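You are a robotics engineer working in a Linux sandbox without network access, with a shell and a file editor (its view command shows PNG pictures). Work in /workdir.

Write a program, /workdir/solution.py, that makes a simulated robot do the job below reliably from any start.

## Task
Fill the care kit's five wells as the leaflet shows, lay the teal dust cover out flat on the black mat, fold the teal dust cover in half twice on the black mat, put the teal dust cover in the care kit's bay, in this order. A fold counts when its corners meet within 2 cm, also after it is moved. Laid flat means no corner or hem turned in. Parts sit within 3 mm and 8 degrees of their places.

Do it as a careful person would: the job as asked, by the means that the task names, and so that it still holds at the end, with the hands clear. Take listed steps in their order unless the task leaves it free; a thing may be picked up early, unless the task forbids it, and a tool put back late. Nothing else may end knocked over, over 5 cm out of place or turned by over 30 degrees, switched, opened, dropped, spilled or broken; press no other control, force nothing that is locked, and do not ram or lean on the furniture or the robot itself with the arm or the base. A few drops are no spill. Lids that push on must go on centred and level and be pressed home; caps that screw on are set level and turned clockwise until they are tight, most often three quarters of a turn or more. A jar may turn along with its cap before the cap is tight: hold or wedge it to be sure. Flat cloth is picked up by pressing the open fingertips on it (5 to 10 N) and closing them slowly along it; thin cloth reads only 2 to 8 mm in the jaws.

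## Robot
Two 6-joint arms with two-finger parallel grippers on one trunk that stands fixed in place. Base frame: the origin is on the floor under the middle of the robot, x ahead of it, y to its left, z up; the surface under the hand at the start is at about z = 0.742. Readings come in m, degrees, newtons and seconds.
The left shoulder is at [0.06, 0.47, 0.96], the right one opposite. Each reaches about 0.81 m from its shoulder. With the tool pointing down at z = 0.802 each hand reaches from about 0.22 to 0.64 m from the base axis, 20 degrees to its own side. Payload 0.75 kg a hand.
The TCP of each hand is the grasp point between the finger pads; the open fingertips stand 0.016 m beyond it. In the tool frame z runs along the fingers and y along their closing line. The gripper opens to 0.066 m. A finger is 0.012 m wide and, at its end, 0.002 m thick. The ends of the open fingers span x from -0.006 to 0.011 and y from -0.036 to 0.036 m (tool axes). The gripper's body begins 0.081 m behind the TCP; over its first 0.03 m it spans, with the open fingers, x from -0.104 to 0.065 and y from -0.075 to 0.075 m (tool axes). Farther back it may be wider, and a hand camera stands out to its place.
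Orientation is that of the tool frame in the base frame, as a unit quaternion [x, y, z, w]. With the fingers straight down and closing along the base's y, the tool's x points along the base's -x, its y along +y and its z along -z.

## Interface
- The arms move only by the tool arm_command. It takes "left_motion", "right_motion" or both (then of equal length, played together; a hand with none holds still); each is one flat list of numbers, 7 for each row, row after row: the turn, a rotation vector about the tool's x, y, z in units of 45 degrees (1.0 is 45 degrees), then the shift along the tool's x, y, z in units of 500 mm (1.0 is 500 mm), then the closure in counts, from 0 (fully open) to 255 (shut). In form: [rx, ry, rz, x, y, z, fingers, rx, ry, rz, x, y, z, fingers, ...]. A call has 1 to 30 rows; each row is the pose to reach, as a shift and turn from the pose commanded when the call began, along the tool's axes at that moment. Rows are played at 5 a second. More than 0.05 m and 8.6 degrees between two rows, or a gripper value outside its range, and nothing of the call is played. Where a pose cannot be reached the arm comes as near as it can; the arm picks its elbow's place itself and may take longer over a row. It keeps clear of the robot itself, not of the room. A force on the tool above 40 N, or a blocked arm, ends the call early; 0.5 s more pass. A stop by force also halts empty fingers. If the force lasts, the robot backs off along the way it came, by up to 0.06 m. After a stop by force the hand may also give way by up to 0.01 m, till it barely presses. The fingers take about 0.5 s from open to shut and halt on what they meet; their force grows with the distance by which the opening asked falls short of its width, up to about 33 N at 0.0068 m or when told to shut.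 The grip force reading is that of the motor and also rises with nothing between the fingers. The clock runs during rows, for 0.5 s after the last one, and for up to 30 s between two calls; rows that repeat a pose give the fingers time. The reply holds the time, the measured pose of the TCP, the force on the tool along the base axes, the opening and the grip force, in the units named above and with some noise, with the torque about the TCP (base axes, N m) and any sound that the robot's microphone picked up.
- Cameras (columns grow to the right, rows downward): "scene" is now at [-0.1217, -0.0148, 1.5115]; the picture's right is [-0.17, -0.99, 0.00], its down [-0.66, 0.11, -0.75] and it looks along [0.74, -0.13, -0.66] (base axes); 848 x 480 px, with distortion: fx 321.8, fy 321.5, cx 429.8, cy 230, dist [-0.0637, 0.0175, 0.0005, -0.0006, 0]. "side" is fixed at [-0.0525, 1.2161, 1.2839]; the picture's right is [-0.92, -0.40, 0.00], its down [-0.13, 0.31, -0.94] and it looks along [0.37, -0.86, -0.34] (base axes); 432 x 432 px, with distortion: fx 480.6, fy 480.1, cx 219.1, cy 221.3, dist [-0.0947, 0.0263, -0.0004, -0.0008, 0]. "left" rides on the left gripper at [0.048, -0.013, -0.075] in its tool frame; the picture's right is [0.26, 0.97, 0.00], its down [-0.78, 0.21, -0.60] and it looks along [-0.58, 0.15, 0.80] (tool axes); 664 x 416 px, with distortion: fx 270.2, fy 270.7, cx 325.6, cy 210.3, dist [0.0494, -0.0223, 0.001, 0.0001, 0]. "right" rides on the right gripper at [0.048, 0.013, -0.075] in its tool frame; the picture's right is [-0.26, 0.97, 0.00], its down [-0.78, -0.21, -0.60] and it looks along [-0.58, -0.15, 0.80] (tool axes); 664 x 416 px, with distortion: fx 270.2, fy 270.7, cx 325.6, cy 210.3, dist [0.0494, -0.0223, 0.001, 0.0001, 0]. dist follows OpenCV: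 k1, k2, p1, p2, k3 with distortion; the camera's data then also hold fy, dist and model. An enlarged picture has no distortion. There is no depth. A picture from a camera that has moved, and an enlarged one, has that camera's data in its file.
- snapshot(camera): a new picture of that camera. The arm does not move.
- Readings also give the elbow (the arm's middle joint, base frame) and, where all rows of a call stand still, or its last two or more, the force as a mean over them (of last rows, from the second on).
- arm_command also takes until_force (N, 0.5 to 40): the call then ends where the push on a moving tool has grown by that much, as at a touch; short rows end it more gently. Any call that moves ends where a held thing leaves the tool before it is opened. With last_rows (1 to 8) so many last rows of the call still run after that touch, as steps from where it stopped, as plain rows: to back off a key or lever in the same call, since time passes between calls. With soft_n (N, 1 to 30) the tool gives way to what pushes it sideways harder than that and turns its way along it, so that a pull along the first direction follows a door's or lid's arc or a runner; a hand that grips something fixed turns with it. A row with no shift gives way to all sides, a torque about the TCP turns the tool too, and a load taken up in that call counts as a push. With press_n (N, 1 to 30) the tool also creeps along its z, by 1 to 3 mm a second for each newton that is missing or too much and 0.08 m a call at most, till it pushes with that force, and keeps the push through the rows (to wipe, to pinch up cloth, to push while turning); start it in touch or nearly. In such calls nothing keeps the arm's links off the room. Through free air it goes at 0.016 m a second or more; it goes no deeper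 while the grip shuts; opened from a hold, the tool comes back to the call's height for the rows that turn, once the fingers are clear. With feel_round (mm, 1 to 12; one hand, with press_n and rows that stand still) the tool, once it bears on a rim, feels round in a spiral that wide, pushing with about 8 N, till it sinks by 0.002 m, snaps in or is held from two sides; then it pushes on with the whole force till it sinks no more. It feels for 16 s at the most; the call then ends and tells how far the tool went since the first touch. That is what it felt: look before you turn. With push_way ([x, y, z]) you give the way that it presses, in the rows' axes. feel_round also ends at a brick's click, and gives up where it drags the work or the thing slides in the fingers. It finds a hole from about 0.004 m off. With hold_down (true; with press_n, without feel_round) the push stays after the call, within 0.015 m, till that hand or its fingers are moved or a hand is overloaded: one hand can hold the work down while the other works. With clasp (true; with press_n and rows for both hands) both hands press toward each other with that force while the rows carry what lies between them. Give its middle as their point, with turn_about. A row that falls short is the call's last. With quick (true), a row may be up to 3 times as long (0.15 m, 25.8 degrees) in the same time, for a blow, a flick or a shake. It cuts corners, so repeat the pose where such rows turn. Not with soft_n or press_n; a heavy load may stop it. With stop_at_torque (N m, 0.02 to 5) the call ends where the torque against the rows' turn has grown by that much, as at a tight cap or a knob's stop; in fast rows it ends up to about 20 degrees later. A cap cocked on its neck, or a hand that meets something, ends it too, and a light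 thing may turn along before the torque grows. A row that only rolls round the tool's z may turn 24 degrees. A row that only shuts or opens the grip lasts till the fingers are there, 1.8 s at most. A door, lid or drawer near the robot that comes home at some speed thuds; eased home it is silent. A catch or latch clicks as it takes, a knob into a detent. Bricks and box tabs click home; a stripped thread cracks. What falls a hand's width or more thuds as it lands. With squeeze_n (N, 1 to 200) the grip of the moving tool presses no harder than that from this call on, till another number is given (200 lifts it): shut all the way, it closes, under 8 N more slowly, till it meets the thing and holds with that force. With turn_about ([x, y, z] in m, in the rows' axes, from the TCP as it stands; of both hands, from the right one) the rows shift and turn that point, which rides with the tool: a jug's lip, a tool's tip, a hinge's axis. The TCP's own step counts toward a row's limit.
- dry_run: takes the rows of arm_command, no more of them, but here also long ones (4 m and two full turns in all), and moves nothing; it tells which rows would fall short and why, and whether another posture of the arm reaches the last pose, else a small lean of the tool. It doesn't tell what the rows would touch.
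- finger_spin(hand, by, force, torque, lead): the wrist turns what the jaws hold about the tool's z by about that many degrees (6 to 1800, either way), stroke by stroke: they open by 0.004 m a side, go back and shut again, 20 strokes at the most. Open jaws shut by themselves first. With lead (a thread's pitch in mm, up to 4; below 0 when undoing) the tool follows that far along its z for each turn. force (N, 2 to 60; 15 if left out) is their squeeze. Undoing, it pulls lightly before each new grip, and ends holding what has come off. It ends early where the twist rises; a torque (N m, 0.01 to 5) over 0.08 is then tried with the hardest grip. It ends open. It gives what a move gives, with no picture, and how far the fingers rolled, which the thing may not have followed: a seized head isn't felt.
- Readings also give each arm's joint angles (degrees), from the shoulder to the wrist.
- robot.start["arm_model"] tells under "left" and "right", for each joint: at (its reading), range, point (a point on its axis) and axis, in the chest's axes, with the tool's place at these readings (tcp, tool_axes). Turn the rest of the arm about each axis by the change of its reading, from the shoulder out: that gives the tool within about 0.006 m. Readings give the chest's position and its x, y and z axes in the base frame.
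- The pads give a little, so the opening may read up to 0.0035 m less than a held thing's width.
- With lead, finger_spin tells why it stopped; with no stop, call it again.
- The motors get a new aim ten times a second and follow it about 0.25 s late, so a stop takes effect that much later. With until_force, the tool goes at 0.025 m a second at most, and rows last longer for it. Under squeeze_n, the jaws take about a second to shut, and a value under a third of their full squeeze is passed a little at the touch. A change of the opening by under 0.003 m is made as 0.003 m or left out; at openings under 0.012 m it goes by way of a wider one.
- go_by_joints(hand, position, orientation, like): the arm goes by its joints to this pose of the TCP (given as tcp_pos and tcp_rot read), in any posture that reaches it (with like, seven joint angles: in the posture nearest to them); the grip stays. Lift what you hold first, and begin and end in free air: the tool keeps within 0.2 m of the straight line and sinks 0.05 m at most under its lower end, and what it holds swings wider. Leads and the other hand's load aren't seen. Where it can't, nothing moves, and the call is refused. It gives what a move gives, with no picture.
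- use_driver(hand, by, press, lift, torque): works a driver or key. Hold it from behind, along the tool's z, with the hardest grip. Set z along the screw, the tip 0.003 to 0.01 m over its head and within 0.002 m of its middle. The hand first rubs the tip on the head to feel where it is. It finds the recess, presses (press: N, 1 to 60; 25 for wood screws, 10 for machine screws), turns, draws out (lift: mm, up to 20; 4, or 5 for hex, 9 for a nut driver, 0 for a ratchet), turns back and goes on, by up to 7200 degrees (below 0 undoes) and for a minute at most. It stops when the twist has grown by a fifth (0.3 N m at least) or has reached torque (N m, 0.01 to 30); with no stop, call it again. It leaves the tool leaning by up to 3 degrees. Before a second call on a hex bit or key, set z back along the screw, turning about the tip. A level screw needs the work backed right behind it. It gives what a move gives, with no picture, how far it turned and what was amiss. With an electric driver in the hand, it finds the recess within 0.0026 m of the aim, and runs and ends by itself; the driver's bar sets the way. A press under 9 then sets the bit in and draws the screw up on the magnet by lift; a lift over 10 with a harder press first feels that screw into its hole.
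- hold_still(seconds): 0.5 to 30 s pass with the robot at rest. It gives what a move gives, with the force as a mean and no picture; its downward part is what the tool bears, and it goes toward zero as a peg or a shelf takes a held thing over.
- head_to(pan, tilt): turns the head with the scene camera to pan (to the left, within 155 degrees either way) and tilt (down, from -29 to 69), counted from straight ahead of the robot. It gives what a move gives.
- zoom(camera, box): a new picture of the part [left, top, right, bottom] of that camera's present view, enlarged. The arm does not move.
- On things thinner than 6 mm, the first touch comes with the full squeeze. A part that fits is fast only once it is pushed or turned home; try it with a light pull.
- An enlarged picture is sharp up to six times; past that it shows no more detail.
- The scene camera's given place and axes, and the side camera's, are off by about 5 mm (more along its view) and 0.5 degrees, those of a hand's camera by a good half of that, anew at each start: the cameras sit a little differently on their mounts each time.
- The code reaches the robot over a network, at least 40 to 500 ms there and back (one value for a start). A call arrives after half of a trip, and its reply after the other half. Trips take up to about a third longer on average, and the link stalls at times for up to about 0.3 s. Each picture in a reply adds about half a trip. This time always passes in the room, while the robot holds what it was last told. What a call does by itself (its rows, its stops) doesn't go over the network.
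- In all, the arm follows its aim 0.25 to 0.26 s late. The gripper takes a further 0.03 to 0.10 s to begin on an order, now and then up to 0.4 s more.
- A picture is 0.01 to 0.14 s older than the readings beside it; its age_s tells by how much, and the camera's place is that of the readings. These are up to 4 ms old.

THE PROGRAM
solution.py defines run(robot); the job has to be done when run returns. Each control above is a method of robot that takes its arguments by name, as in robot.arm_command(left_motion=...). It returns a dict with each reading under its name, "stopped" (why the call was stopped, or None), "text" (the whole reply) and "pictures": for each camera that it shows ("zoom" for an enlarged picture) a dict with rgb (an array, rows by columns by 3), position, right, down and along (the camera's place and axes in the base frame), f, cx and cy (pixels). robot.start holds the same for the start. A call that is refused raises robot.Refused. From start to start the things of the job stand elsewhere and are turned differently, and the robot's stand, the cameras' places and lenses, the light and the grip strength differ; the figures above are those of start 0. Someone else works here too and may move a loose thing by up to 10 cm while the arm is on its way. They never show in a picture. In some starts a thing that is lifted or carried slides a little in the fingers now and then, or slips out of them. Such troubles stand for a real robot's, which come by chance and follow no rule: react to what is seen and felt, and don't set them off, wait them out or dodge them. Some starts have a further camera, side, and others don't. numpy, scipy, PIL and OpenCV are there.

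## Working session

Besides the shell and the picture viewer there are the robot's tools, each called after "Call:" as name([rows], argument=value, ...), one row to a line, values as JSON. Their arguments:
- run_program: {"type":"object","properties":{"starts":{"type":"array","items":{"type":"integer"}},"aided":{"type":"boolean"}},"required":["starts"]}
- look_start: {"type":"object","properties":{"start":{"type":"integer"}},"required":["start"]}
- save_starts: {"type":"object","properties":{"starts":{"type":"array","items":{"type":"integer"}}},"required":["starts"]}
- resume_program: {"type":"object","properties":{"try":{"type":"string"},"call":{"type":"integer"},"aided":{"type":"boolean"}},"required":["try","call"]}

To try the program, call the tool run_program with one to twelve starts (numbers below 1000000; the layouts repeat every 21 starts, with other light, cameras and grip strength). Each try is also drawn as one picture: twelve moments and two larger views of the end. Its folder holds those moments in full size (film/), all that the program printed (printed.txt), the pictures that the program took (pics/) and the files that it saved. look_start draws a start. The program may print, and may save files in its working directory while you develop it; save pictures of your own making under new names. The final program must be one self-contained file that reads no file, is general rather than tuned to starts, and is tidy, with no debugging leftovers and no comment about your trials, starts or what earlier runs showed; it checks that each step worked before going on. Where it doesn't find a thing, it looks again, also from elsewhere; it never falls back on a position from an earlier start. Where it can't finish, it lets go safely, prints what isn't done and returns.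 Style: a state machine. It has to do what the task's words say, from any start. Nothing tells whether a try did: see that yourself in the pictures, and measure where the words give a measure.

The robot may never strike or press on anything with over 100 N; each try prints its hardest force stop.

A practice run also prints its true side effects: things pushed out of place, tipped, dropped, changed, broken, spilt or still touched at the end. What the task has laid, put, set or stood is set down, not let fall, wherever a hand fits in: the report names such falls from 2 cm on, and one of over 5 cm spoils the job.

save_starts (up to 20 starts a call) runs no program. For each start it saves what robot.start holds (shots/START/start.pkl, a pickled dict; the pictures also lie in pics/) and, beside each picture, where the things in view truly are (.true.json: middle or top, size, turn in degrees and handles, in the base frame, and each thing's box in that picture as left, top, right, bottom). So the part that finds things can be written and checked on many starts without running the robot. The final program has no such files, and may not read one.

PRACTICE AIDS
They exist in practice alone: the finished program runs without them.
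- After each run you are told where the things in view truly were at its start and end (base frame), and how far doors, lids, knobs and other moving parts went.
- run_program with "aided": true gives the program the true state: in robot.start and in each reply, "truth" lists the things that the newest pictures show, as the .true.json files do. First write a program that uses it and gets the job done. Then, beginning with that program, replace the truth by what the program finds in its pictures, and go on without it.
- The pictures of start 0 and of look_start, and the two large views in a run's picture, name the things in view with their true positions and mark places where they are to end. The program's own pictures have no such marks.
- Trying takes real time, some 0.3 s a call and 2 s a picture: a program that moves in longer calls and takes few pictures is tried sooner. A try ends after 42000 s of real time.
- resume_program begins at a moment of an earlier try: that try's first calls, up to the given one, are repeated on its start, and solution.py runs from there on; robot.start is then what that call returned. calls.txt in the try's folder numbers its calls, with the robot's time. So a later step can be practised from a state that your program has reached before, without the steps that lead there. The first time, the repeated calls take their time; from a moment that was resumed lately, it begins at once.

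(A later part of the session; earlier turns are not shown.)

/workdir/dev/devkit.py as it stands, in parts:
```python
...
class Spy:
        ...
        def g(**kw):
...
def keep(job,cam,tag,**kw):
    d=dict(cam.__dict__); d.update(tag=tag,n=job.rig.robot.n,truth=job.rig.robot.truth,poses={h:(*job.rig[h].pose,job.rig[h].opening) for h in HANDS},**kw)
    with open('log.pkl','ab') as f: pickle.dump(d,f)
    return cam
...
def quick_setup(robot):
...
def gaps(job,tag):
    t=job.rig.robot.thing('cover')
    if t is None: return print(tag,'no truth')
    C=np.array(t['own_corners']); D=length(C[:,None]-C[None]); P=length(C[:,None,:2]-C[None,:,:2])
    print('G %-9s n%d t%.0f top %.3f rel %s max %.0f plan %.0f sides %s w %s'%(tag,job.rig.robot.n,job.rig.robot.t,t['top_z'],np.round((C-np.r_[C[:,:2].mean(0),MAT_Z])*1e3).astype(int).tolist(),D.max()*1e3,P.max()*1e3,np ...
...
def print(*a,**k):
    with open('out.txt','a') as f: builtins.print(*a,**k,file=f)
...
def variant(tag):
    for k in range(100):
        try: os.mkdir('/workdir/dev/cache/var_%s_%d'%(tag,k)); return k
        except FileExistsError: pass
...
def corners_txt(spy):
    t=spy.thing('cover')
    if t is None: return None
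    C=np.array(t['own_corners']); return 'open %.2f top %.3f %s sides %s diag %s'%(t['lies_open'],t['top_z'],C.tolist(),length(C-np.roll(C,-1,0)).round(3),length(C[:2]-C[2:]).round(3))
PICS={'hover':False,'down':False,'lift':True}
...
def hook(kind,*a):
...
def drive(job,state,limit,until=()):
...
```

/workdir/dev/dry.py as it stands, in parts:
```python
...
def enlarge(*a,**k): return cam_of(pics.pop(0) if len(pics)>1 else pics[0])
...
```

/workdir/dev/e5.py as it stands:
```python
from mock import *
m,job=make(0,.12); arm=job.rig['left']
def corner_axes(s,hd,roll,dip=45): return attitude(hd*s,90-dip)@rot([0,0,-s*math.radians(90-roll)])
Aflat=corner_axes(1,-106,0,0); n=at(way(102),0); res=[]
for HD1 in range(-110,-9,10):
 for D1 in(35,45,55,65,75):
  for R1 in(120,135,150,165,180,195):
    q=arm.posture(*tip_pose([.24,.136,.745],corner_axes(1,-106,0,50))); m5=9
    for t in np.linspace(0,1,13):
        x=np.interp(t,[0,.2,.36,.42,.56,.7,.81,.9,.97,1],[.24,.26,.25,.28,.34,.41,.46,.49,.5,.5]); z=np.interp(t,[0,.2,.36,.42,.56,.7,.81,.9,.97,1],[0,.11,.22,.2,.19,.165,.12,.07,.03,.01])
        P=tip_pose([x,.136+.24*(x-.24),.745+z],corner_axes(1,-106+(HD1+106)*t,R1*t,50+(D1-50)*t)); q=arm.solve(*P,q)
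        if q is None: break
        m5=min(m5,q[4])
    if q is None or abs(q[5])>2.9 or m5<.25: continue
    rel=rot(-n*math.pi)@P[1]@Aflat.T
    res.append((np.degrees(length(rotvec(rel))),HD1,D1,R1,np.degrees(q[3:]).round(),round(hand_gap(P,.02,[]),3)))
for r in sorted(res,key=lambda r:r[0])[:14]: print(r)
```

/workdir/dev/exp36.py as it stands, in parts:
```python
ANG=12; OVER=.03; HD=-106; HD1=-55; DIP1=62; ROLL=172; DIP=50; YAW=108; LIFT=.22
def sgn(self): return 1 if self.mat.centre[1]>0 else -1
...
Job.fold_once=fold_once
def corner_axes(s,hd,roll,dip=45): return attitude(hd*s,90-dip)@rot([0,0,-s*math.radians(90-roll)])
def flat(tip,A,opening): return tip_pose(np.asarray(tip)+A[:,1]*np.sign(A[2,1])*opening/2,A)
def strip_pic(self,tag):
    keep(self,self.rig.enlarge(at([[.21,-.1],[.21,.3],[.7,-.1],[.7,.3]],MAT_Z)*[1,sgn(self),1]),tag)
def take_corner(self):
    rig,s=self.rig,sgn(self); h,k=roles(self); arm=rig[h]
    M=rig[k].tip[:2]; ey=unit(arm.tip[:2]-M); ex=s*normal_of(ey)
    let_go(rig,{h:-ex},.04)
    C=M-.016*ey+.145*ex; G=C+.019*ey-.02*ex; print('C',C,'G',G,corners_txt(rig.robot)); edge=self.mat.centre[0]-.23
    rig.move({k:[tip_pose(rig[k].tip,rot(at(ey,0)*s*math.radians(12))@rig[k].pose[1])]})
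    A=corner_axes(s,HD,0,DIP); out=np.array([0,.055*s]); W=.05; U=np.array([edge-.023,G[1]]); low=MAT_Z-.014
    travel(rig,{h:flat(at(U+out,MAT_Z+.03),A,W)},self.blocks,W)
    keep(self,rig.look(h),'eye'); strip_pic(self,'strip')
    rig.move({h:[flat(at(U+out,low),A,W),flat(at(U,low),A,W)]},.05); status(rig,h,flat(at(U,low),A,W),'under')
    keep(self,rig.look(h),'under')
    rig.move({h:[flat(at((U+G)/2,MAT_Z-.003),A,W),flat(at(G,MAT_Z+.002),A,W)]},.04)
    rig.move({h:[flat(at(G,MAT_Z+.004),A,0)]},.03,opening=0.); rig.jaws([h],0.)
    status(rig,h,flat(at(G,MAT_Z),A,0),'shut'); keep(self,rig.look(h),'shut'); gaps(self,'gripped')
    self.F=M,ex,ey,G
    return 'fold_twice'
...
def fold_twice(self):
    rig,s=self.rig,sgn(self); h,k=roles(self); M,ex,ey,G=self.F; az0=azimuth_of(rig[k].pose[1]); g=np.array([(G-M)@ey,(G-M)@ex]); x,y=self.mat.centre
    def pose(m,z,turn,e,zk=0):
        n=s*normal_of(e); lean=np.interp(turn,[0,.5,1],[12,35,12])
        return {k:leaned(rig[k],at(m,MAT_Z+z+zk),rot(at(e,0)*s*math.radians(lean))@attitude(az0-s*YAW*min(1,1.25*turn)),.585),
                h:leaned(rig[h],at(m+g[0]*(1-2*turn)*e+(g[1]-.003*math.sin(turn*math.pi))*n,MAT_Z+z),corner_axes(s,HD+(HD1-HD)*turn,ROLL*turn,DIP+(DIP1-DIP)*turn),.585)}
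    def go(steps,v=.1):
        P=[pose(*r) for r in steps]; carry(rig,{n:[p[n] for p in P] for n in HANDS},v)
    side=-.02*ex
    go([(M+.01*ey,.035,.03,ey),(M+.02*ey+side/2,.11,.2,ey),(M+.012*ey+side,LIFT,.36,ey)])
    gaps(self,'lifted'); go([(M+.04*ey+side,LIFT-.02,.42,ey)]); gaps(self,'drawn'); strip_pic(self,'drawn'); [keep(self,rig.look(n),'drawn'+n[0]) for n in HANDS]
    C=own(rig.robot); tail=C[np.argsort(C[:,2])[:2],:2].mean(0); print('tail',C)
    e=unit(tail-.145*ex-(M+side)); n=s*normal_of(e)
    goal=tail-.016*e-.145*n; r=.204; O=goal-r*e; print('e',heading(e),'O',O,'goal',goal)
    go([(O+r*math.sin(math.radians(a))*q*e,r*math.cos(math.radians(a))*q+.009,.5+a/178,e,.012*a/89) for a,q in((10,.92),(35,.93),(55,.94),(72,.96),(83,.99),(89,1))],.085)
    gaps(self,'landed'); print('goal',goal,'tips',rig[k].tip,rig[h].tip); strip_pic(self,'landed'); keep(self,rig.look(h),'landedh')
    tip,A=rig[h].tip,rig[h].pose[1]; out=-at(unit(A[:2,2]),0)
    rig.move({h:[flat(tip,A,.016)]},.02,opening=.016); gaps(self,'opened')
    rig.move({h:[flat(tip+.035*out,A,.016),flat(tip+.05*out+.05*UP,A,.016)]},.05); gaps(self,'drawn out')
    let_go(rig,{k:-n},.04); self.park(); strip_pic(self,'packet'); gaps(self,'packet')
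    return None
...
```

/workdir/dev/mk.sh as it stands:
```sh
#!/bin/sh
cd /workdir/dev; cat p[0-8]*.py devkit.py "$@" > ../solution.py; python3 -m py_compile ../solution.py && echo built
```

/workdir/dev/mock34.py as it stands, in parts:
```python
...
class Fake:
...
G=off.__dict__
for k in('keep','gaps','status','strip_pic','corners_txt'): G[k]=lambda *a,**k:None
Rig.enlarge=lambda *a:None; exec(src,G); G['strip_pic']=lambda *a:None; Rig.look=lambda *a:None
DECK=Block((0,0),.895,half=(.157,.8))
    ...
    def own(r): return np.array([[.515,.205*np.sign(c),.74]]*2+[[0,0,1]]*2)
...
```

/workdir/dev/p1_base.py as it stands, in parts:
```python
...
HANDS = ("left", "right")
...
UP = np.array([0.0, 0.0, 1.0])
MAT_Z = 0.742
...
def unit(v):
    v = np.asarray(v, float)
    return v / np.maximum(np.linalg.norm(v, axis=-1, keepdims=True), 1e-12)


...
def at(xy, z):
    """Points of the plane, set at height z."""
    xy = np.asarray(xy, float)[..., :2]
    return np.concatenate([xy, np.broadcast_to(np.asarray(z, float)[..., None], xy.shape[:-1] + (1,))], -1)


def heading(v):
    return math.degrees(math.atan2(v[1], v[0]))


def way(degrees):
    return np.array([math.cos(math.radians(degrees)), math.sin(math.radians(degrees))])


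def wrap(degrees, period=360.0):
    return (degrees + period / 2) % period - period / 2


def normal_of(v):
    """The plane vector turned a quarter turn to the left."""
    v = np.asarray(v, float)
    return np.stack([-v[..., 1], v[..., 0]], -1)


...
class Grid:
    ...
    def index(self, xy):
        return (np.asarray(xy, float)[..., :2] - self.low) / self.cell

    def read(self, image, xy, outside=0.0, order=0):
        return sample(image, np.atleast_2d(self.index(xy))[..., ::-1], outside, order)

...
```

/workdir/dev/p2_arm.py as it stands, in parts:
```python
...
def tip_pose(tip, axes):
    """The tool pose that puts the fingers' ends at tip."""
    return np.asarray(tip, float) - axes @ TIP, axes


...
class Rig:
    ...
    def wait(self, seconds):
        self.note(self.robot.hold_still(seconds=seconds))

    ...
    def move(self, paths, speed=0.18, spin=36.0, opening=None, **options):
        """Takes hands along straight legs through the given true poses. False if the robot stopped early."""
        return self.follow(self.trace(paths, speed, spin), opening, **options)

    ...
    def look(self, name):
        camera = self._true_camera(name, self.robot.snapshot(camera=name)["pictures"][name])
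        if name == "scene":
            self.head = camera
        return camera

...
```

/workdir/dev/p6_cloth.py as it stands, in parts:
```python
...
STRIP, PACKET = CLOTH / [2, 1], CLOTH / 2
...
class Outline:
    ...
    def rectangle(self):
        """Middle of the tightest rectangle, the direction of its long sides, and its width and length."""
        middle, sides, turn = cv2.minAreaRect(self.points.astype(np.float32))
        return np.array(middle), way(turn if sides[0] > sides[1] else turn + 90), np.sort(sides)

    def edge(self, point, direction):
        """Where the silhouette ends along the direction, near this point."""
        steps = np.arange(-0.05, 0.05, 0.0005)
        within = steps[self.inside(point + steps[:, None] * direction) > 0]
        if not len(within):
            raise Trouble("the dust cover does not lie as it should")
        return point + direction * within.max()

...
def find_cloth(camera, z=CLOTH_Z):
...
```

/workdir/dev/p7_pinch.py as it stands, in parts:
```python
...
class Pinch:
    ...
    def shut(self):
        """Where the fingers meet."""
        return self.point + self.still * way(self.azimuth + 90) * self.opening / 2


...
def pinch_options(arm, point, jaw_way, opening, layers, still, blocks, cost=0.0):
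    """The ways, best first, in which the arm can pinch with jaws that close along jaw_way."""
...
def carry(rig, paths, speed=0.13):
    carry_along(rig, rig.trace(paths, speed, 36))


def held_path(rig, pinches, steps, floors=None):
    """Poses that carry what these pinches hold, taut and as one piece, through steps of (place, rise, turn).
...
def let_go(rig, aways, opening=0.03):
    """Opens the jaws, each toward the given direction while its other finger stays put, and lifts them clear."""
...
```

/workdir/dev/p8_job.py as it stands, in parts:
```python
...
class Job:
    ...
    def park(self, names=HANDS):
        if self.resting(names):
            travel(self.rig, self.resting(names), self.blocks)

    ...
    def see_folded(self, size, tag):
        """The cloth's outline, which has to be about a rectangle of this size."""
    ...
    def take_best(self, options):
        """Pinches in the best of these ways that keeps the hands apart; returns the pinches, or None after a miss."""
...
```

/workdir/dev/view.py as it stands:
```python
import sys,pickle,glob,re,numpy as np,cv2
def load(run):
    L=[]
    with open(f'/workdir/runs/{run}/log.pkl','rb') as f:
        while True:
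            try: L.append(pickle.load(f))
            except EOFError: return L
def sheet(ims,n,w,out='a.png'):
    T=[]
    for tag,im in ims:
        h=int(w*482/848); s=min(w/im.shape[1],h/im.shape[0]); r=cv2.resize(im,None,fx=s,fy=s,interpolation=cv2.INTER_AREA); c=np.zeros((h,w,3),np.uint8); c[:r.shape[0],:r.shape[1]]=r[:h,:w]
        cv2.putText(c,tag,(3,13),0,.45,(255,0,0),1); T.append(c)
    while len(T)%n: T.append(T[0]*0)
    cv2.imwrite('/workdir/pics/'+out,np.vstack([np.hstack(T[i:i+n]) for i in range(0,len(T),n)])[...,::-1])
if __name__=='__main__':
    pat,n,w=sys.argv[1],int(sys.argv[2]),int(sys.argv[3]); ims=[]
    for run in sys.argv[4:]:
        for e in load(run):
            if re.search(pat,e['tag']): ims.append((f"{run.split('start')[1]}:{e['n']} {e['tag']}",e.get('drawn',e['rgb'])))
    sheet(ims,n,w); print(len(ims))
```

View /workdir/pics/a.png

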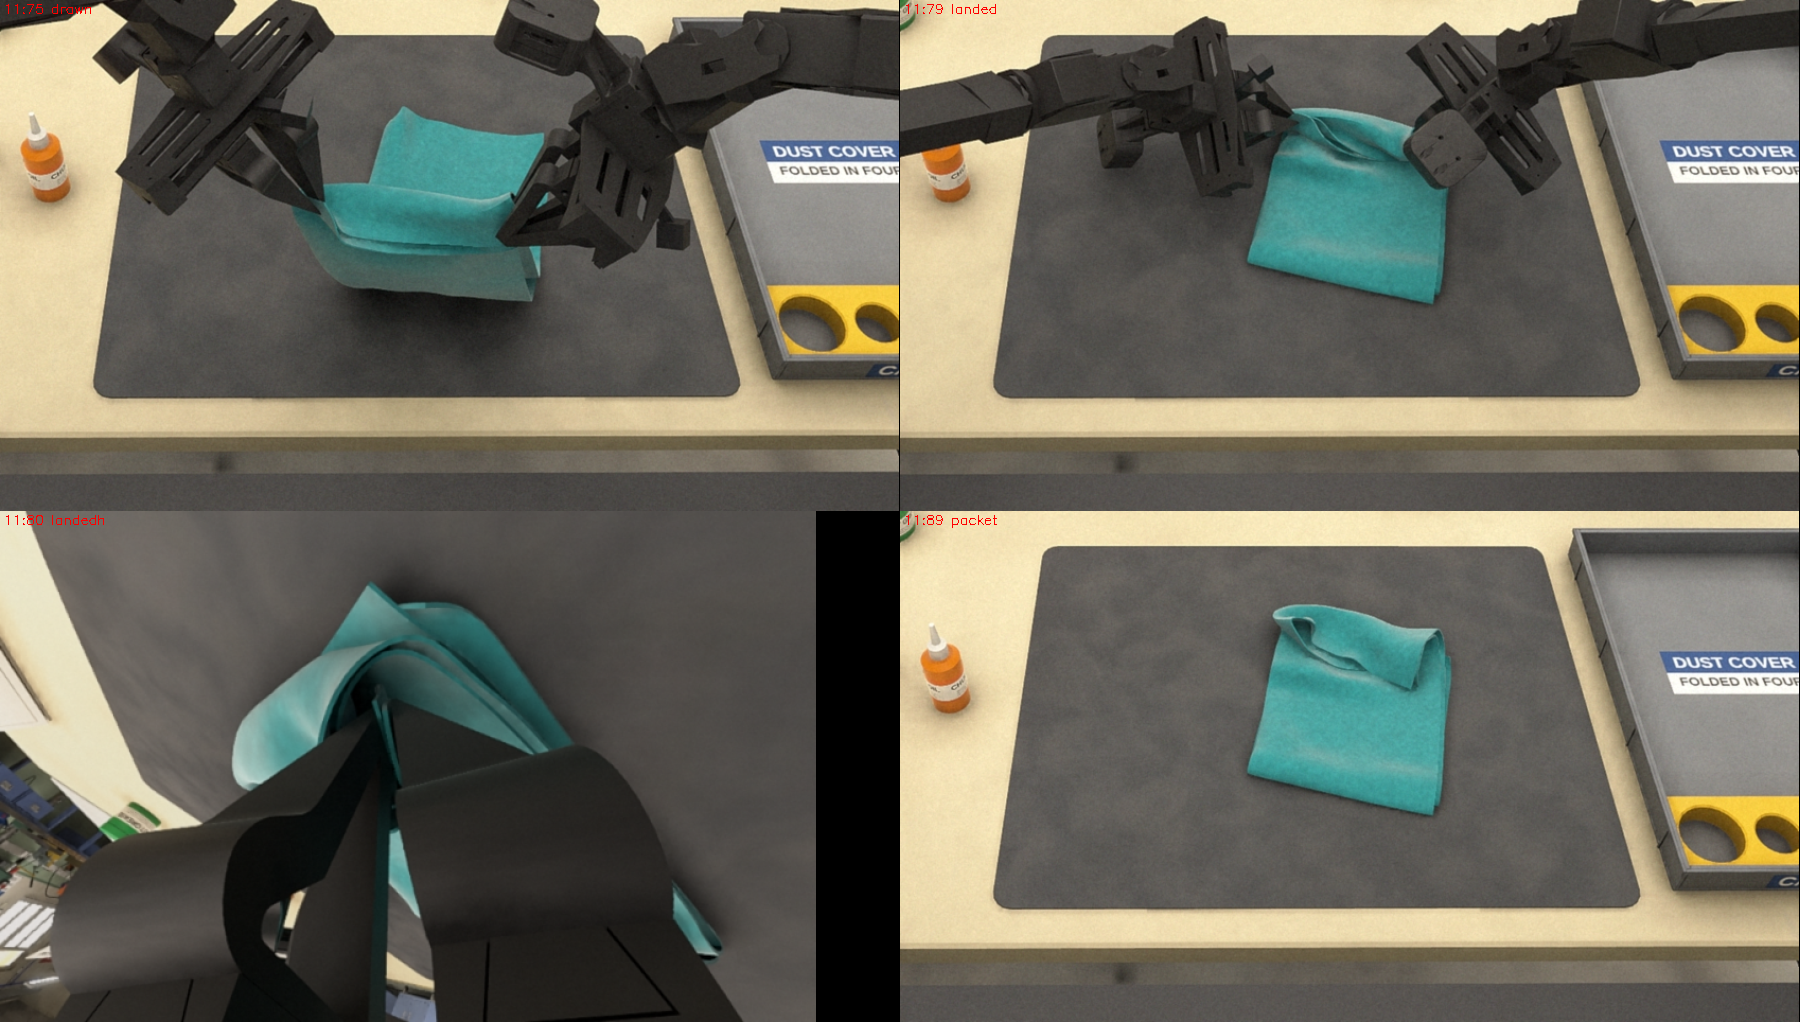

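```bash
cd /workdir/dev; sed -i 's/math.radians(90-roll)/math.radians(90+roll)/' e5.py exp36.py; python3 e5.py
```

```text
(np.float64(34.99999999999999), -50, 35, 180, array([141.,  36., 107.]), np.float64(0.007))
(np.float64(36.35752053766216), -60, 35, 180, array([120.,  38., 117.]), np.float64(0.007))
(np.float64(36.35752053766216), -40, 35, 180, array([162.,  34.,  98.]), np.float64(0.007))
(np.float64(37.98620216485714), -50, 35, 195, array([140.,  35., 123.]), np.float64(-0.004))
(np.float64(37.98620216485716), -50, 35, 165, array([141.,  36.,  92.]), np.float64(-0.013))
(np.float64(38.04856961563391), -60, 35, 195, array([120.,  38., 132.]), np.float64(-0.004))
(np.float64(38.048569615633944), -40, 35, 165, array([162.,  34.,  83.]), np.float64(-0.013))
(np.float64(40.155429686371235), -70, 35, 180, array([102.,  43., 125.]), np.float64(0.007))
(np.float64(40.38481353594896), -40, 35, 195, array([162.,  34., 113.]), np.float64(-0.004))
(np.float64(40.384813535948965), -60, 35, 165, array([120.,  38., 102.]), np.float64(-0.013))
(np.float64(40.56055211156545), -70, 35, 195, array([102.,  43., 140.]), np.float64(-0.004))
(np.float64(44.81459075304589), -40, 35, 150, array([162.,  35.,  68.]), np.float64(-0.028))
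(np.float64(44.85082230526424), -70, 35, 165, array([102.,  43., 110.]), np.float64(-0.013))
(np.float64(44.99999999999999), -50, 45, 180, array([124.,  21., 126.]), np.float64(0.029))
```

```bash
cd /workdir/dev; sed -i 's/HD1=-55; DIP1=62; ROLL=172;/HD1=-62; DIP1=45; ROLL=180;/' exp36.py; python3 mock34.py exp36.py "(.12,-.18)" 2>&1 | grep -E "fold_twice|reach|b at"; ./mk.sh exp36.py; grep -n "STATE" ../runs/070*/out.txt
```

```text
  File "<string>", line 70, in fold_twice
  File "<string>", line 70, in fold_twice
      b at 0 94
      b at 42 51
      b at 0 94
      b at 42 51
built
2:== STATE smooth 40 t 78
4:== STATE fold_once 46 t 98
18:== STATE take_corner 58 t 132
23:== STATE fold_twice 72 t 151
```

Call:
resume_program(try="064_start11", call=38, aided=true)

```text
start 11: the program ran to its end; ended at 167 s after 42 calls; force stops 0; side effects: none; picture: runs/071_start11/film.png
truly, at the start (base frame, m): small grease tub middle [0.707, 0.328, 0.764], turned -119.0 degrees; oil dropper bottle middle [0.485, 0.231, 0.789], turned -80.0 degrees; spare tap tube middle [0.289, 0.318, 0.784], turned -93.0 degrees; push grease gun middle [0.511, 0.304, 0.789], turned 8.0 degrees; fuse vial middle [0.359, 0.369, 0.768], turned -63.0 degrees; teal dust cover middle [0.508, -0.102, 0.765], its own corners [[0.541, -0.051, 0.743], [0.619, -0.117, 0.745], [0.497, -0.064, 0.794], [0.35, -0.084, 0.743]], 20% lying open; black mat top [0.48, -0.08, 0.742], turned -90.0 degrees; care kit's bay top [0.515, -0.475, 0.744], turned -90.0 degrees
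truly, at the end (base frame, m): small grease tub middle [0.707, 0.328, 0.764], turned -119.0 degrees; oil dropper bottle middle [0.485, 0.231, 0.789], turned -80.0 degrees; spare tap tube middle [0.289, 0.318, 0.784], turned -93.0 degrees; push grease gun middle [0.511, 0.304, 0.789], turned 8.0 degrees; fuse vial middle [0.359, 0.369, 0.768], turned -63.0 degrees; teal dust cover middle [0.478, -0.101, 0.747], its own corners [[0.567, -0.181, 0.743], [0.557, -0.188, 0.746], [0.551, -0.194, 0.748], [0.54, -0.2, 0.743]], 26% lying open; black mat top [0.48, -0.08, 0.742], turned -90.0 degrees; care kit's bay top [0.515, -0.475, 0.744], turned -90.0 degrees; care kit case middle [0.482, -0.475, 0.757], turned -90.0 degrees; care kit leaflet middle [0.869, -0.044, 0.873], turned -94.0 degrees
```

```bash
cd /workdir/dev; grep -E "^G|stopped|reply|TROUBLE|SLIP|goal" ../runs/071*/out.txt | tail -14 | cut -c1-220; python3 view.py 'drawn$|landed|packet' 2 900 071_start11
```

```text
G smoothed  n46 t97 top 0.753 rel [[166, 203, 1], [-145, 227, 3], [-167, -211, 2], [145, -220, 9]] max 533 plan 533 sides [312 439 312 424] w [0.0, 0.0]
G ridge     n52 t117 top 0.793 rel [[139, 212, 1], [-129, 222, 3], [-131, -217, 1], [119, -217, 9]] max 507 plan 507 sides [268 439 250 430] w [2.2, 2.2]
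G half      n54 t118 top 0.858 rel [[90, 212, 1], [-82, 221, 1], [-93, -217, 1], [83, -216, 2]] max 466 plan 466 sides [172 437 176 427] w [2.2, 2.2]
G hanging   n56 t126 top 0.933 rel [[-210, 37, 39], [-216, 22, 43], [217, -38, 42], [211, -22, 38]] max 437 plan 437 sides [ 17 437  18 425] w [2.2, 2.2]
G laid      n57 t130 top 0.766 rel [[-216, 47, -9], [-212, 36, -2], [220, -37, 4], [207, -46, 1]] max 444 plan 444 sides [ 14 438  16 433] w [2.2, 2.4]
G gripped   n69 t147 top 0.771 rel [[-213, 45, 13], [-205, 39, 25], [214, -39, 7], [204, -46, 1]] max 435 plan 435 sides [ 16 427  14 427] w [2.2, 2.4]
G lifted    n70 t151 top 0.984 rel [[-151, 50, 236], [-145, 31, 242], [153, -37, 11], [143, -43, 3]] max 387 plan 315 sides [ 21 382  14 386] w [2.2, 2.4]
G drawn     n71 t152 top 0.965 rel [[-135, 48, 217], [-131, 27, 221], [138, -35, 11], [128, -41, 3]] max 352 plan 285 sides [ 22 347  14 351] w [2.2, 2.5]
e -11.123346257324126 O [ 0.3581 -0.0113] goal [ 0.5583 -0.0506]
G landed    n75 t158 top 0.788 rel [[2, 8, 19], [-19, 6, 30], [13, -4, 2], [3, -10, 1]] max 44 plan 34 sides [24 44 12 25] w [2.2, 2.2]
goal [ 0.5583 -0.0506] tips [ 0.5535 -0.0551  0.7684] [ 0.5315 -0.1688  0.7571]
G opened    n78 t160 top 0.785 rel [[6, 9, 8], [-14, 11, 26], [10, -7, 7], [-1, -13, 2]] max 36 plan 30 sides [27 36 13 24] w [2.2, 16.0]
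G drawn out n79 t163 top 0.785 rel [[13, 12, 1], [4, 4, 3], [-3, -5, 6], [-14, -11, 1]] max 35 plan 35 sides [12 11 13 35] w [2.2, 16.0]
TROUBLE there is no clear way for the hand
3
```

View /workdir/pics/a.png

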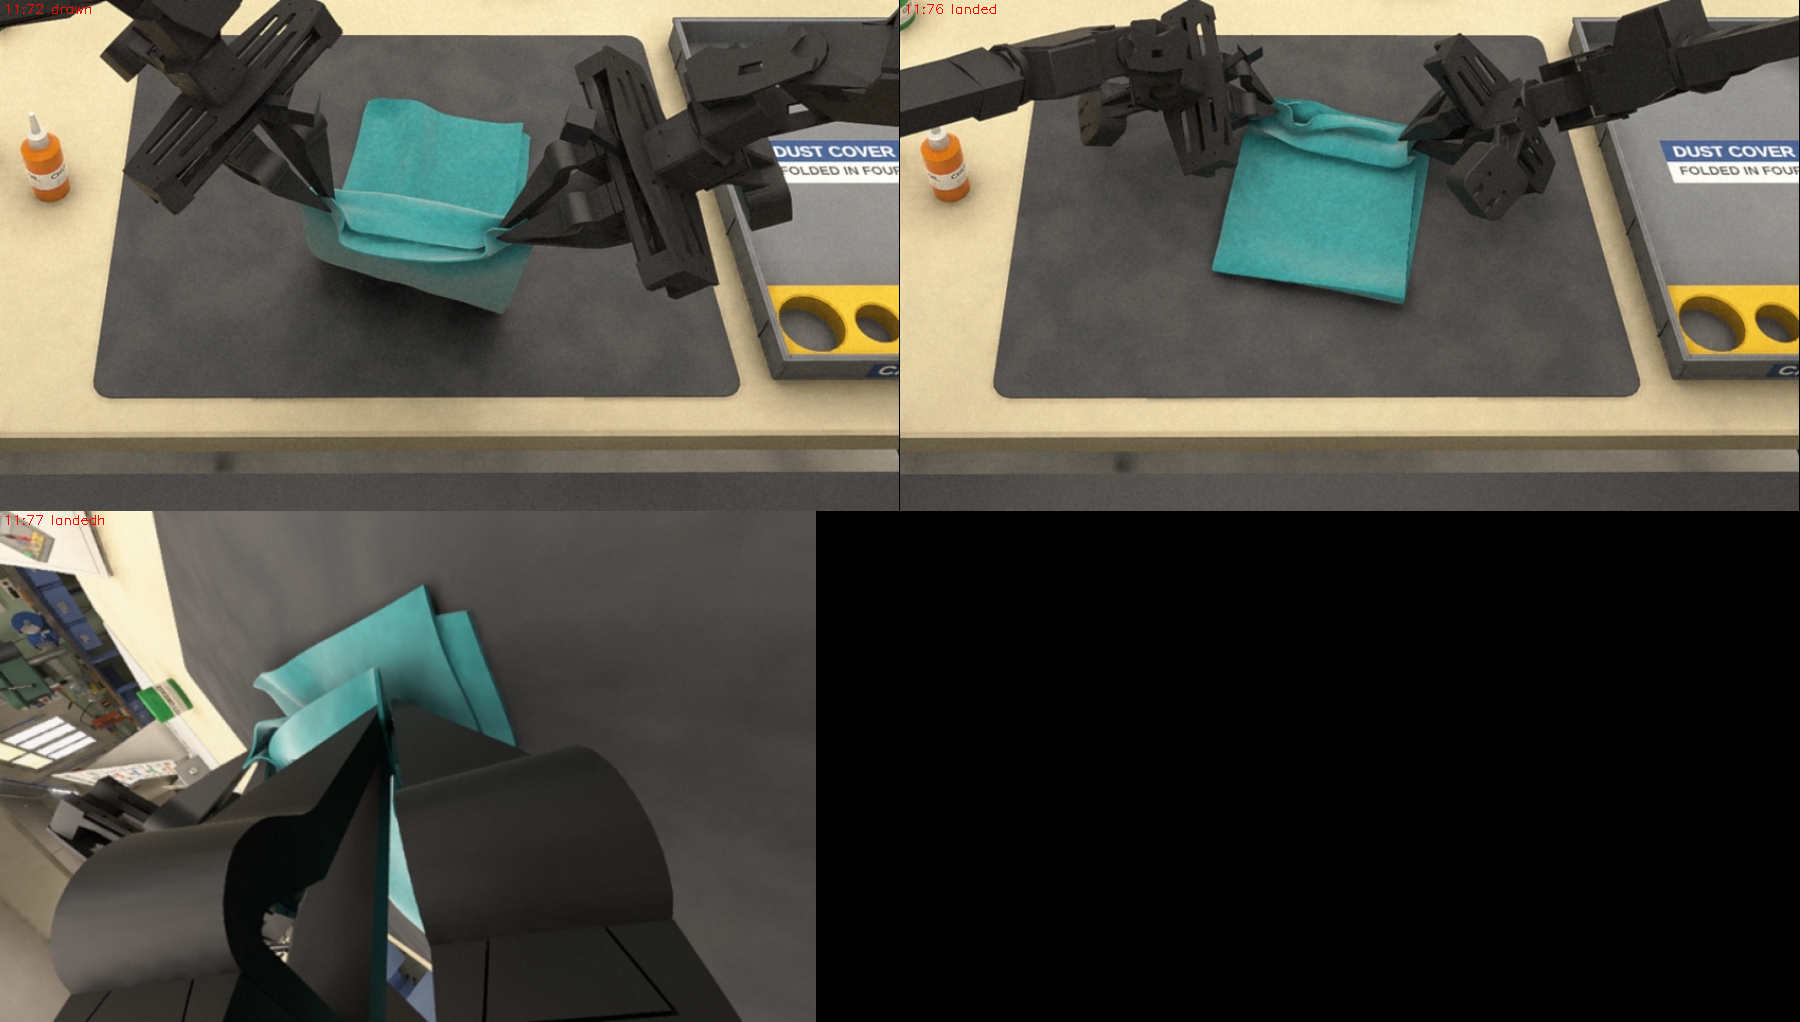

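```bash
cd /workdir/dev; python3 - <<'E'
s=open('exp36.py').read()
s=s.replace('''    C=M-.016*ey+.145*ex; G=C+.019*ey-.02*ex; print('C',C,'G',G,corners_txt(rig.robot)); edge=self.mat.centre[0]-.23
''','''    C0=M-.016*ey+.145*ex; C=corner_near(self,C0,-ey,ex,'near'); G=C+GE*ey-GN*ex; print('C0',C0,'C',C,'G',G,corners_txt(rig.robot)); edge=self.mat.centre[0]-.23
''').replace("keep(self,rig.look(h),'eye'); strip_pic(self,'strip')","keep(self,rig.look(h),'eye')").replace("    keep(self,rig.look(h),'under')\n","")
s=s.replace("def take_corner(self):","""def corner_near(self,guess,u,v,tag):
    cam=keep(self,self.rig.enlarge(at([guess+a*u+b*v for a in(-.12,.06) for b in(-.19,.06)],MAT_Z)),tag)
    cloth=find_cloth(cam,MAT_Z+.003)
    return u*(cloth.edge(guess-.04*v,u)@u)+v*(cloth.edge(guess-.045*u,v)@v)
def take_corner(self):""")
a=s.index("    C=own(rig.robot); tail"); b=s.index("    gaps(self,'landed')")
s=s[:a]+'''    T=own(rig.robot); tail=corner_near(self,M+.29*ey+.145*ex-.005*ex,ey,ex,'tail'); print('tail',tail,'true',T[np.argsort(T[:,2])[:2]].tolist())
    e=unit(tail-g[1]*ex-GN*ex-(M+side)); n=s*normal_of(e); Gt=tail-(GE+DE)*e-(GN+DN)*n
    goal=Gt+g[0]*e-g[1]*n; O=goal-.204*e; print('e',heading(e),'O',O,'goal',goal)
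    go([(O+a*e,z,t,e,zk) for a,z,t,zk in((.03,.17,.55,0),(.08,.125,.68,0),(.13,.078,.81,.003),(.165,.042,.92,.007),(.186,.019,1,.01),(.204,.009,1,.012))],.085)
'''+s[b:]
s=s.replace("strip_pic(self,'drawn'); [keep(self,rig.look(n),'drawn'+n[0]) for n in HANDS]","strip_pic(self,'drawn')")
s=s.replace("LIFT=.22","LIFT=.22; GE=.024; GN=.026; DE=0.; DN=-.002")
s=s.replace("    let_go(rig,{k:-n},.04); self.park();","    rig.move({h:[tip_pose(tip+.08*out+.13*UP,corner_axes(s,-75,150,70))]}); rig.move({h:[tip_pose(tip+.08*out+.13*UP,corner_axes(s,-60,150,88))]})\n    let_go(rig,{k:-n},.04); self.park();")
open('exp36.py','w').write(s)
m=open('mock34.py').read()
if 'corner_near' not in m: m=m.replace("Rig.look=lambda *a:None","Rig.look=lambda *a:None; G['corner_near']=lambda self,guess,*a:guess")
open('mock34.py','w').write(m)
E
python3 mock34.py exp36.py "(.12,-.18)" 2>&1 | grep -vE "^ ?\[|b at"; ./mk.sh exp36.py
```

```text
Traceback (most recent call last):
  File "/workdir/dev/mock34.py", line 17, in <module>
    k0=len(m.trace); s0=state; state=getattr(job,state)()
                                     ~~~~~~~~~~~~~~~~~~^^
  File "<string>", line 73, in fold_twice
  File "/workdir/dev/p2_arm.py", line 264, in move
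    return self.follow(self.trace(paths, speed, spin), opening, **options)
                       ~~~~~~~~~~^^^^^^^^^^^^^^^^^^^^
  File "/workdir/dev/p2_arm.py", line 249, in trace
    raise Trouble(f"the {name} hand cannot reach {np.round(pose[0], 3)}")
off.Trouble: the left hand cannot reach [0.463 0.249 0.873]
Traceback (most recent call last):
  File "/workdir/dev/mock34.py", line 17, in <module>
    k0=len(m.trace); s0=state; state=getattr(job,state)()
                                     ~~~~~~~~~~~~~~~~~~^^
  File "<string>", line 73, in fold_twice
  File "/workdir/dev/p2_arm.py", line 264, in move
    return self.follow(self.trace(paths, speed, spin), opening, **options)
                       ~~~~~~~~~~^^^^^^^^^^^^^^^^^^^^
  File "/workdir/dev/p2_arm.py", line 249, in trace
    raise Trouble(f"the {name} hand cannot reach {np.round(pose[0], 3)}")
off.Trouble: the right hand cannot reach [ 0.463 -0.249  0.873]
===== 0.12
   fold_once t30 gap 10 between 100 deck 0.021 right 88 left dq4 0.01 q5 0.36 q6 1.92 q4 0.02 lean 44 right dq4 0.05 q5 0.84 q6 1.12 q4 0.11 lean 38
C0 [0.2182 0.1517] C [0.2182 0.1517] G [0.2471 0.1312] None
   take_corner t46 gap 12 between 8 deck 0.006 left 35 left dq4 0.14 q5 0.36 q6 1.16 q4 1.68 lean 48 right dq4 0.10 q5 0.78 q6 0.96 q4 0.19 lean 12
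tail [0.5186 0.2104] true [[0.515, 0.205, 0.74], [0.515, 0.205, 0.74]]
e 14.961800644228965 O [0.3429 0.0155] goal [0.54   0.0681]
goal [0.54   0.0681] tips [0.54   0.0681 0.763 ] [0.5015 0.181  0.7509]
===== -0.18
   fold_once t30 gap 10 between 100 deck 0.021 left 88 left dq4 0.05 q5 0.84 q6 1.12 q4 0.14 lean 38 right dq4 0.01 q5 0.36 q6 1.81 q4 0.01 lean 44
C0 [ 0.2182 -0.1517] C [ 0.2182 -0.1517] G [ 0.2471 -0.1312] None
   take_corner t46 gap 12 between 8 deck 0.006 right 35 left dq4 0.10 q5 0.78 q6 0.96 q4 0.18 lean 12 right dq4 0.14 q5 0.36 q6 1.16 q4 1.68 lean 48
tail [ 0.5186 -0.2104] true [[0.515, -0.205, 0.74], [0.515, -0.205, 0.74]]
e -14.961968023795265 O [ 0.3429 -0.0155] goal [ 0.54   -0.0681]
goal [ 0.54   -0.0681] tips [ 0.54   -0.0681  0.763 ] [ 0.5015 -0.181   0.7509]
built
```

```bash
cd /workdir/dev; sed -i 's/rig.move({h:\[tip_pose(tip+.08\*out+.13\*UP,corner_axes(s,-75,150,70))\]}); rig.move({h:\[tip_pose(tip+.08\*out+.13\*UP,corner_axes(s,-60,150,88))\]})/rig.move({h:[tip_pose(tip+.08*out+.14*UP,corner_axes(s,-70,110,65))]})/; s/math.radians(12))@rig\[k\].pose/math.radians(16))@rig[k].pose/; s/\[12,35,12\]/[16,35,12]/' exp36.py; python3 mock34.py exp36.py "(.12,-.18)" 2>&1 | grep -vE "^ ?\[|b at"; ./mk.sh exp36.py
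```

```text
===== 0.12
   fold_once t30 gap 10 between 100 deck 0.021 right 88 left dq4 0.01 q5 0.36 q6 1.92 q4 0.02 lean 44 right dq4 0.05 q5 0.84 q6 1.12 q4 0.11 lean 38
C0 [0.2182 0.1517] C [0.2182 0.1517] G [0.2471 0.1312] None
   take_corner t47 gap 12 between 15 deck 0.006 left 36 left dq4 0.14 q5 0.36 q6 1.16 q4 1.68 lean 48 right dq4 0.12 q5 0.70 q6 0.96 q4 0.28 lean 16
tail [0.5186 0.2104] true [[0.515, 0.205, 0.74], [0.515, 0.205, 0.74]]
e 14.961800644228965 O [0.3429 0.0155] goal [0.54   0.0681]
goal [0.54   0.0681] tips [0.54   0.0681 0.763 ] [0.5015 0.181  0.7509]
   fold_twice t73 gap -12 between 37 deck 0.029 left 6 left dq4 0.14 q5 0.46 q6 2.59 q4 1.78 lean 45 right dq4 0.21 q5 0.35 q6 2.30 q4 0.79 lean 51
===== -0.18
   fold_once t30 gap 10 between 100 deck 0.021 left 88 left dq4 0.05 q5 0.84 q6 1.12 q4 0.14 lean 38 right dq4 0.01 q5 0.36 q6 1.81 q4 0.01 lean 44
C0 [ 0.2182 -0.1517] C [ 0.2182 -0.1517] G [ 0.2471 -0.1312] None
   take_corner t47 gap 12 between 15 deck 0.006 right 36 left dq4 0.12 q5 0.70 q6 0.96 q4 0.28 lean 16 right dq4 0.14 q5 0.36 q6 1.16 q4 1.68 lean 48
tail [ 0.5186 -0.2104] true [[0.515, -0.205, 0.74], [0.515, -0.205, 0.74]]
e -14.961968023795265 O [ 0.3429 -0.0155] goal [ 0.54   -0.0681]
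goal [ 0.54   -0.0681] tips [ 0.54   -0.0681  0.763 ] [ 0.5015 -0.181   0.7509]
   fold_twice t73 gap -12 between 37 deck 0.029 right 6 left dq4 0.21 q5 0.35 q6 2.30 q4 0.79 lean 51 right dq4 0.14 q5 0.46 q6 2.59 q4 1.78 lean 45
built
```

Call:
resume_program(try="064_start11", call=38, aided=true)

```text
start 11: the program ran to its end; ended at 175 s after 43 calls; force stops 0; side effects: none; picture: runs/072_start11/film.png
truly, at the start (base frame, m): small grease tub middle [0.707, 0.328, 0.764], turned -119.0 degrees; oil dropper bottle middle [0.485, 0.231, 0.789], turned -80.0 degrees; spare tap tube middle [0.289, 0.318, 0.784], turned -93.0 degrees; push grease gun middle [0.511, 0.304, 0.789], turned 8.0 degrees; fuse vial middle [0.359, 0.369, 0.768], turned -63.0 degrees; teal dust cover middle [0.508, -0.102, 0.765], its own corners [[0.541, -0.051, 0.743], [0.619, -0.117, 0.745], [0.497, -0.064, 0.794], [0.35, -0.084, 0.743]], 20% lying open; black mat top [0.48, -0.08, 0.742], turned -90.0 degrees; care kit's bay top [0.515, -0.475, 0.744], turned -90.0 degrees
truly, at the end (base frame, m): small grease tub middle [0.707, 0.328, 0.764], turned -119.0 degrees; oil dropper bottle middle [0.485, 0.231, 0.789], turned -80.0 degrees; spare tap tube middle [0.289, 0.318, 0.784], turned -93.0 degrees; push grease gun middle [0.511, 0.304, 0.789], turned 8.0 degrees; fuse vial middle [0.359, 0.369, 0.768], turned -63.0 degrees; teal dust cover middle [0.483, -0.092, 0.747], its own corners [[0.56, -0.185, 0.752], [0.559, -0.188, 0.749], [0.553, -0.198, 0.744], [0.558, -0.185, 0.747]], 26% lying open; black mat top [0.48, -0.08, 0.742], turned -90.0 degrees; care kit's bay top [0.515, -0.475, 0.744], turned -90.0 degrees; care kit case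 middle [0.482, -0.475, 0.757], turned -90.0 degrees
```

```bash
cd /workdir/dev; grep -E "^G|stopped|reply|TROUBLE|SLIP|goal|^C0|^tail|Error" ../runs/072*/out.txt | tail -17 | cut -c1-260; python3 view.py 'near|shut|drawn$|landed|packet' 3 640 072_start11
```

```text
G smoothed  n46 t98 top 0.758 rel [[166, 201, 1], [-145, 226, 3], [-167, -212, 2], [144, -214, 8]] max 531 plan 531 sides [312 439 311 416] w [0.0, 0.0]
G ridge     n52 t118 top 0.793 rel [[141, 207, 1], [-125, 224, 3], [-142, -215, 2], [125, -215, 9]] max 508 plan 508 sides [267 439 267 422] w [2.2, 2.2]
G half      n54 t119 top 0.859 rel [[91, 207, 1], [-80, 221, 2], [-98, -217, 1], [85, -212, 2]] max 464 plan 464 sides [172 438 183 419] w [2.2, 2.2]
G hanging   n56 t126 top 0.934 rel [[-206, 40, 39], [-216, 26, 44], [215, -40, 33], [208, -26, 39]] max 436 plan 436 sides [ 18 436  17 419] w [2.2, 2.2]
G laid      n57 t130 top 0.775 rel [[-210, 47, -9], [-216, 40, -4], [212, -51, 3], [216, -34, 5]] max 438 plan 438 sides [ 10 438  18 434] w [2.2, 2.7]
C0 [ 0.2228 -0.1522] C [ 0.225  -0.1491] G [ 0.2539 -0.1287] open 0.50 top 0.765 [[0.231, -0.142, 0.734], [0.225, -0.149, 0.739], [0.653, -0.236, 0.745], [0.657, -0.219, 0.748]] sides [0.01  0.437 0.018 0.433] diag [0.432 0.438]
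G gripped   n68 t148 top 0.773 rel [[-199, 45, 22], [-204, 41, 30], [200, -51, 3], [204, -34, 6]] max 416 plan 415 sides [ 11 415  18 411] w [2.2, 2.7]
G lifted    n69 t151 top 0.983 rel [[-148, 39, 234], [-145, 31, 241], [143, -43, 6], [149, -27, 9]] max 379 plan 304 sides [ 11 379  17 378] w [2.2, 2.7]
G drawn     n70 t152 top 0.962 rel [[-135, 36, 213], [-132, 27, 218], [130, -40, 6], [137, -24, 9]] max 345 plan 279 sides [ 11 344  18 345] w [2.2, 2.7]
tail [ 0.5648 -0.191 ] true [[0.55, -0.2, 0.748], [0.557, -0.184, 0.751]]
e -10.30557519140535 O [ 0.3748 -0.0147] goal [ 0.5755 -0.0512]
G landed    n73 t158 top 0.783 rel [[-4, 9, 25], [-19, 8, 30], [8, -16, 6], [14, -2, 7]] max 43 plan 36 sides [16 43 15 28] w [2.2, 2.8]
goal [ 0.5755 -0.0512] tips [ 0.5712 -0.0558  0.7639] [ 0.5458 -0.1598  0.7539]
G opened    n76 t160 top 0.783 rel [[0, 8, 24], [-4, 5, 23], [0, -13, 3], [5, 1, 6]] max 29 plan 20 sides [ 5 27 14 20] w [2.2, 15.5]
G drawn out n77 t163 top 0.785 rel [[2, 4, 11], [1, 2, 9], [-3, -9, 2], [2, 4, 5]] max 17 plan 14 sides [ 3 14 14  6] w [2.2, 15.5]
G packet    n82 t174 top 0.775 rel [[2, 4, 10], [1, 1, 7], [-5, -9, 2], [0, 4, 5]] max 17 plan 15 sides [ 4 13 14  5] w [40.3, 15.5]
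6
```

View /workdir/pics/a.png

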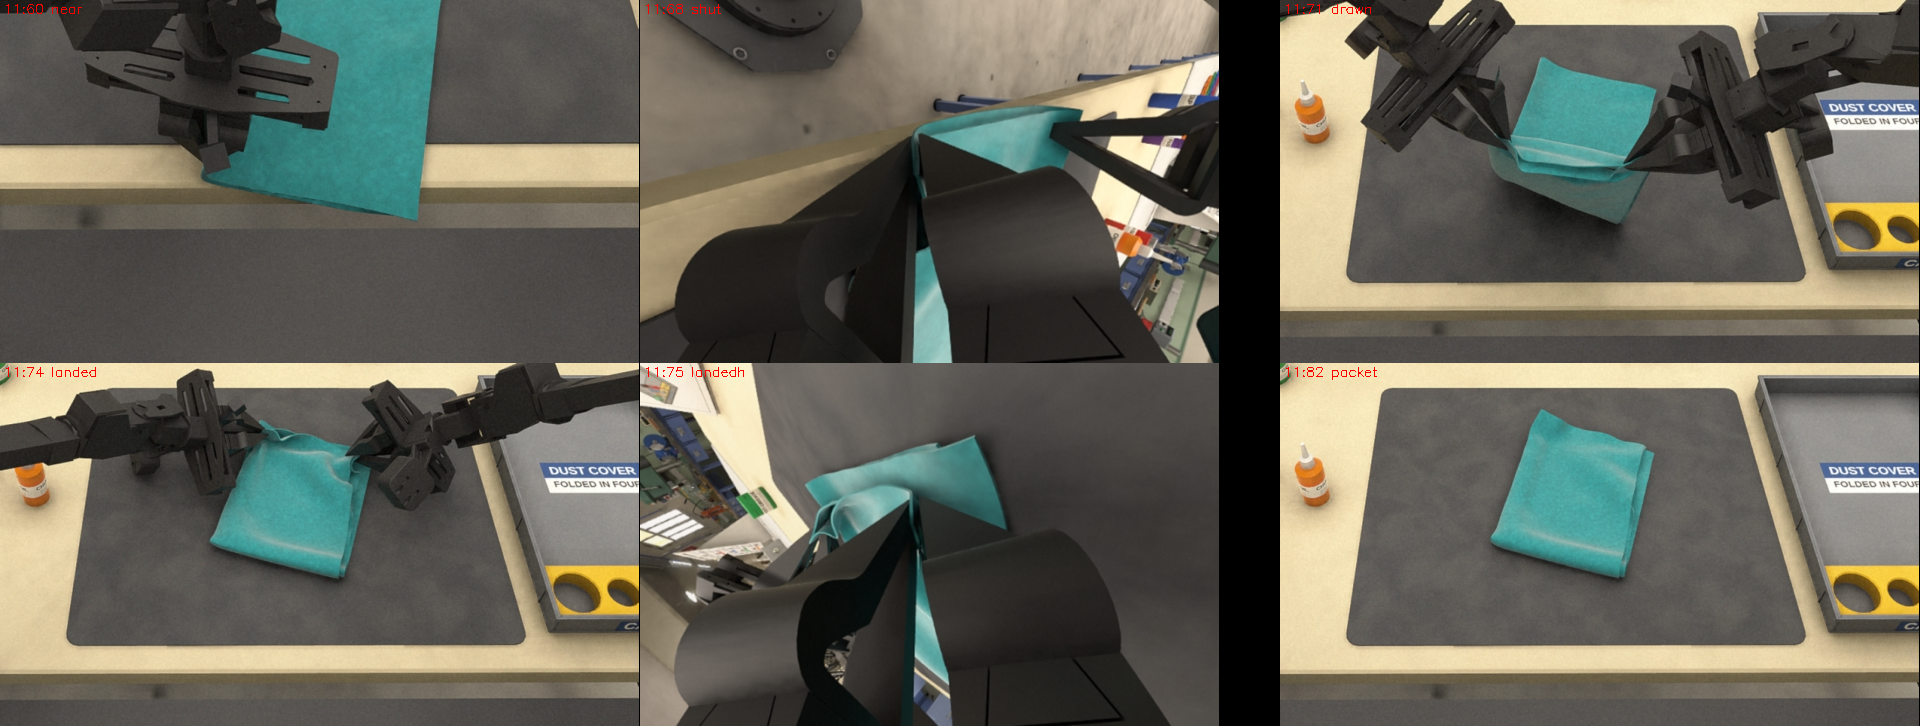

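```bash
cd /workdir/dev; tail -4 ../runs/072*/calls.txt; ls ../runs/072*/; cat > exp37.py <<'E'
def scoop(self,want):
    rig, cloth, opening = self.rig, self.see_folded(PACKET, "packet"), 0.056
    middle, out, sides = cloth.rectangle()
    out = -out * np.sign(out[0])
    near = middle + out * (sides[1] / 2 - 0.04)
    near = np.mean([cloth.edge(near + side * sides[0] / 2, side) for side in (normal_of(out), -normal_of(out))], 0)
    spot = cloth.edge(near + 0.03 * out, out)
    options = pinch_options(rig["right"], spot - out * (opening / 2 - 0.008), heading(out), opening, (4, 0), -1, self.blocks)
    pinches = self.take_best({"right": (plan for plan in options if wrap(plan.azimuth)*want>0)})
    gaps(self,'scooped'); keep(self,rig.look('right'),'scooped'); return pinches,out
def stow(self):
    rig=self.rig; pinches,out=scoop(self,-1 if MODE=='A' else 1)
    if pinches is None: return 'stow'
    start,(x,y)=pinches['right'].shut(),self.kit.bay
    def go(steps,tag,v=.09): carry(rig,held_path(rig,pinches,steps),v); gaps(self,tag)
    if MODE=='A':
        turn=wrap(-90-heading(out)); tail=start-.11*out; x-=.015
        go([(start+.01*out,.07,0),(start,.12,0)]+[(tail+.11*way(heading(out)+turn*k),.125,turn*k) for k in(.33,.66,1)],'turned')
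        go([([x,y+a],z,turn) for a,z in((.03,.125),(-.02,.12),(-.06,.105),(-.085,.085))],'dragged')
        go([([x,y+a],z,turn) for a,z in((-.075,.05),(-.068,.008))],'laid')
    else:
        turn=wrap(180-heading(out)); d=1 if MODE=='B' else -1
        go([(start+.01*out,.07,0),(start-.02*out,.14,0),(start-.08*out,.2,0),(start-.11*out,.235,0)],'hung')
        x0=x-d*.115
        go([([x0,y],.235,turn),([x0,y],.195,turn)],'over',.12); rig.wait(.6)
        go([([x0+d*a,y],z,turn) for a,z in((0,.178),(.012,.16),(.045,.142),(.095,.115),(.145,.076),(.183,.036),(.2,.014),(.207,.008))],'laid',.08)
    let_go(rig,{'right':np.zeros(2)},.025); self.park(); hook('bay',self)
Job.stow=stow
def run(robot):
    global JOB,MODE
    spy,job,rig=quick_setup(robot); JOB=job; PICS.clear(); rig.look('scene'); MODE='BAC'[variant('stow37')%3]; print('MODE',MODE)
    drive(job,'stow',spy.t+100,('recover','inspect'))
E
./mk.sh exp37.py
```

```text
78 167.6 s arm_command
79 169.4 s arm_command
80 174.4 s arm_command
81 174.6 s zoom
calls.txt
ckpt_40.pkl
ckpt_46.pkl
ckpt_57.pkl
ckpt_68.pkl
ckpt_82.pkl
film
film.png
joints.pkl
log.pkl
out.txt
pics
printed.txt
solution.py
built
```

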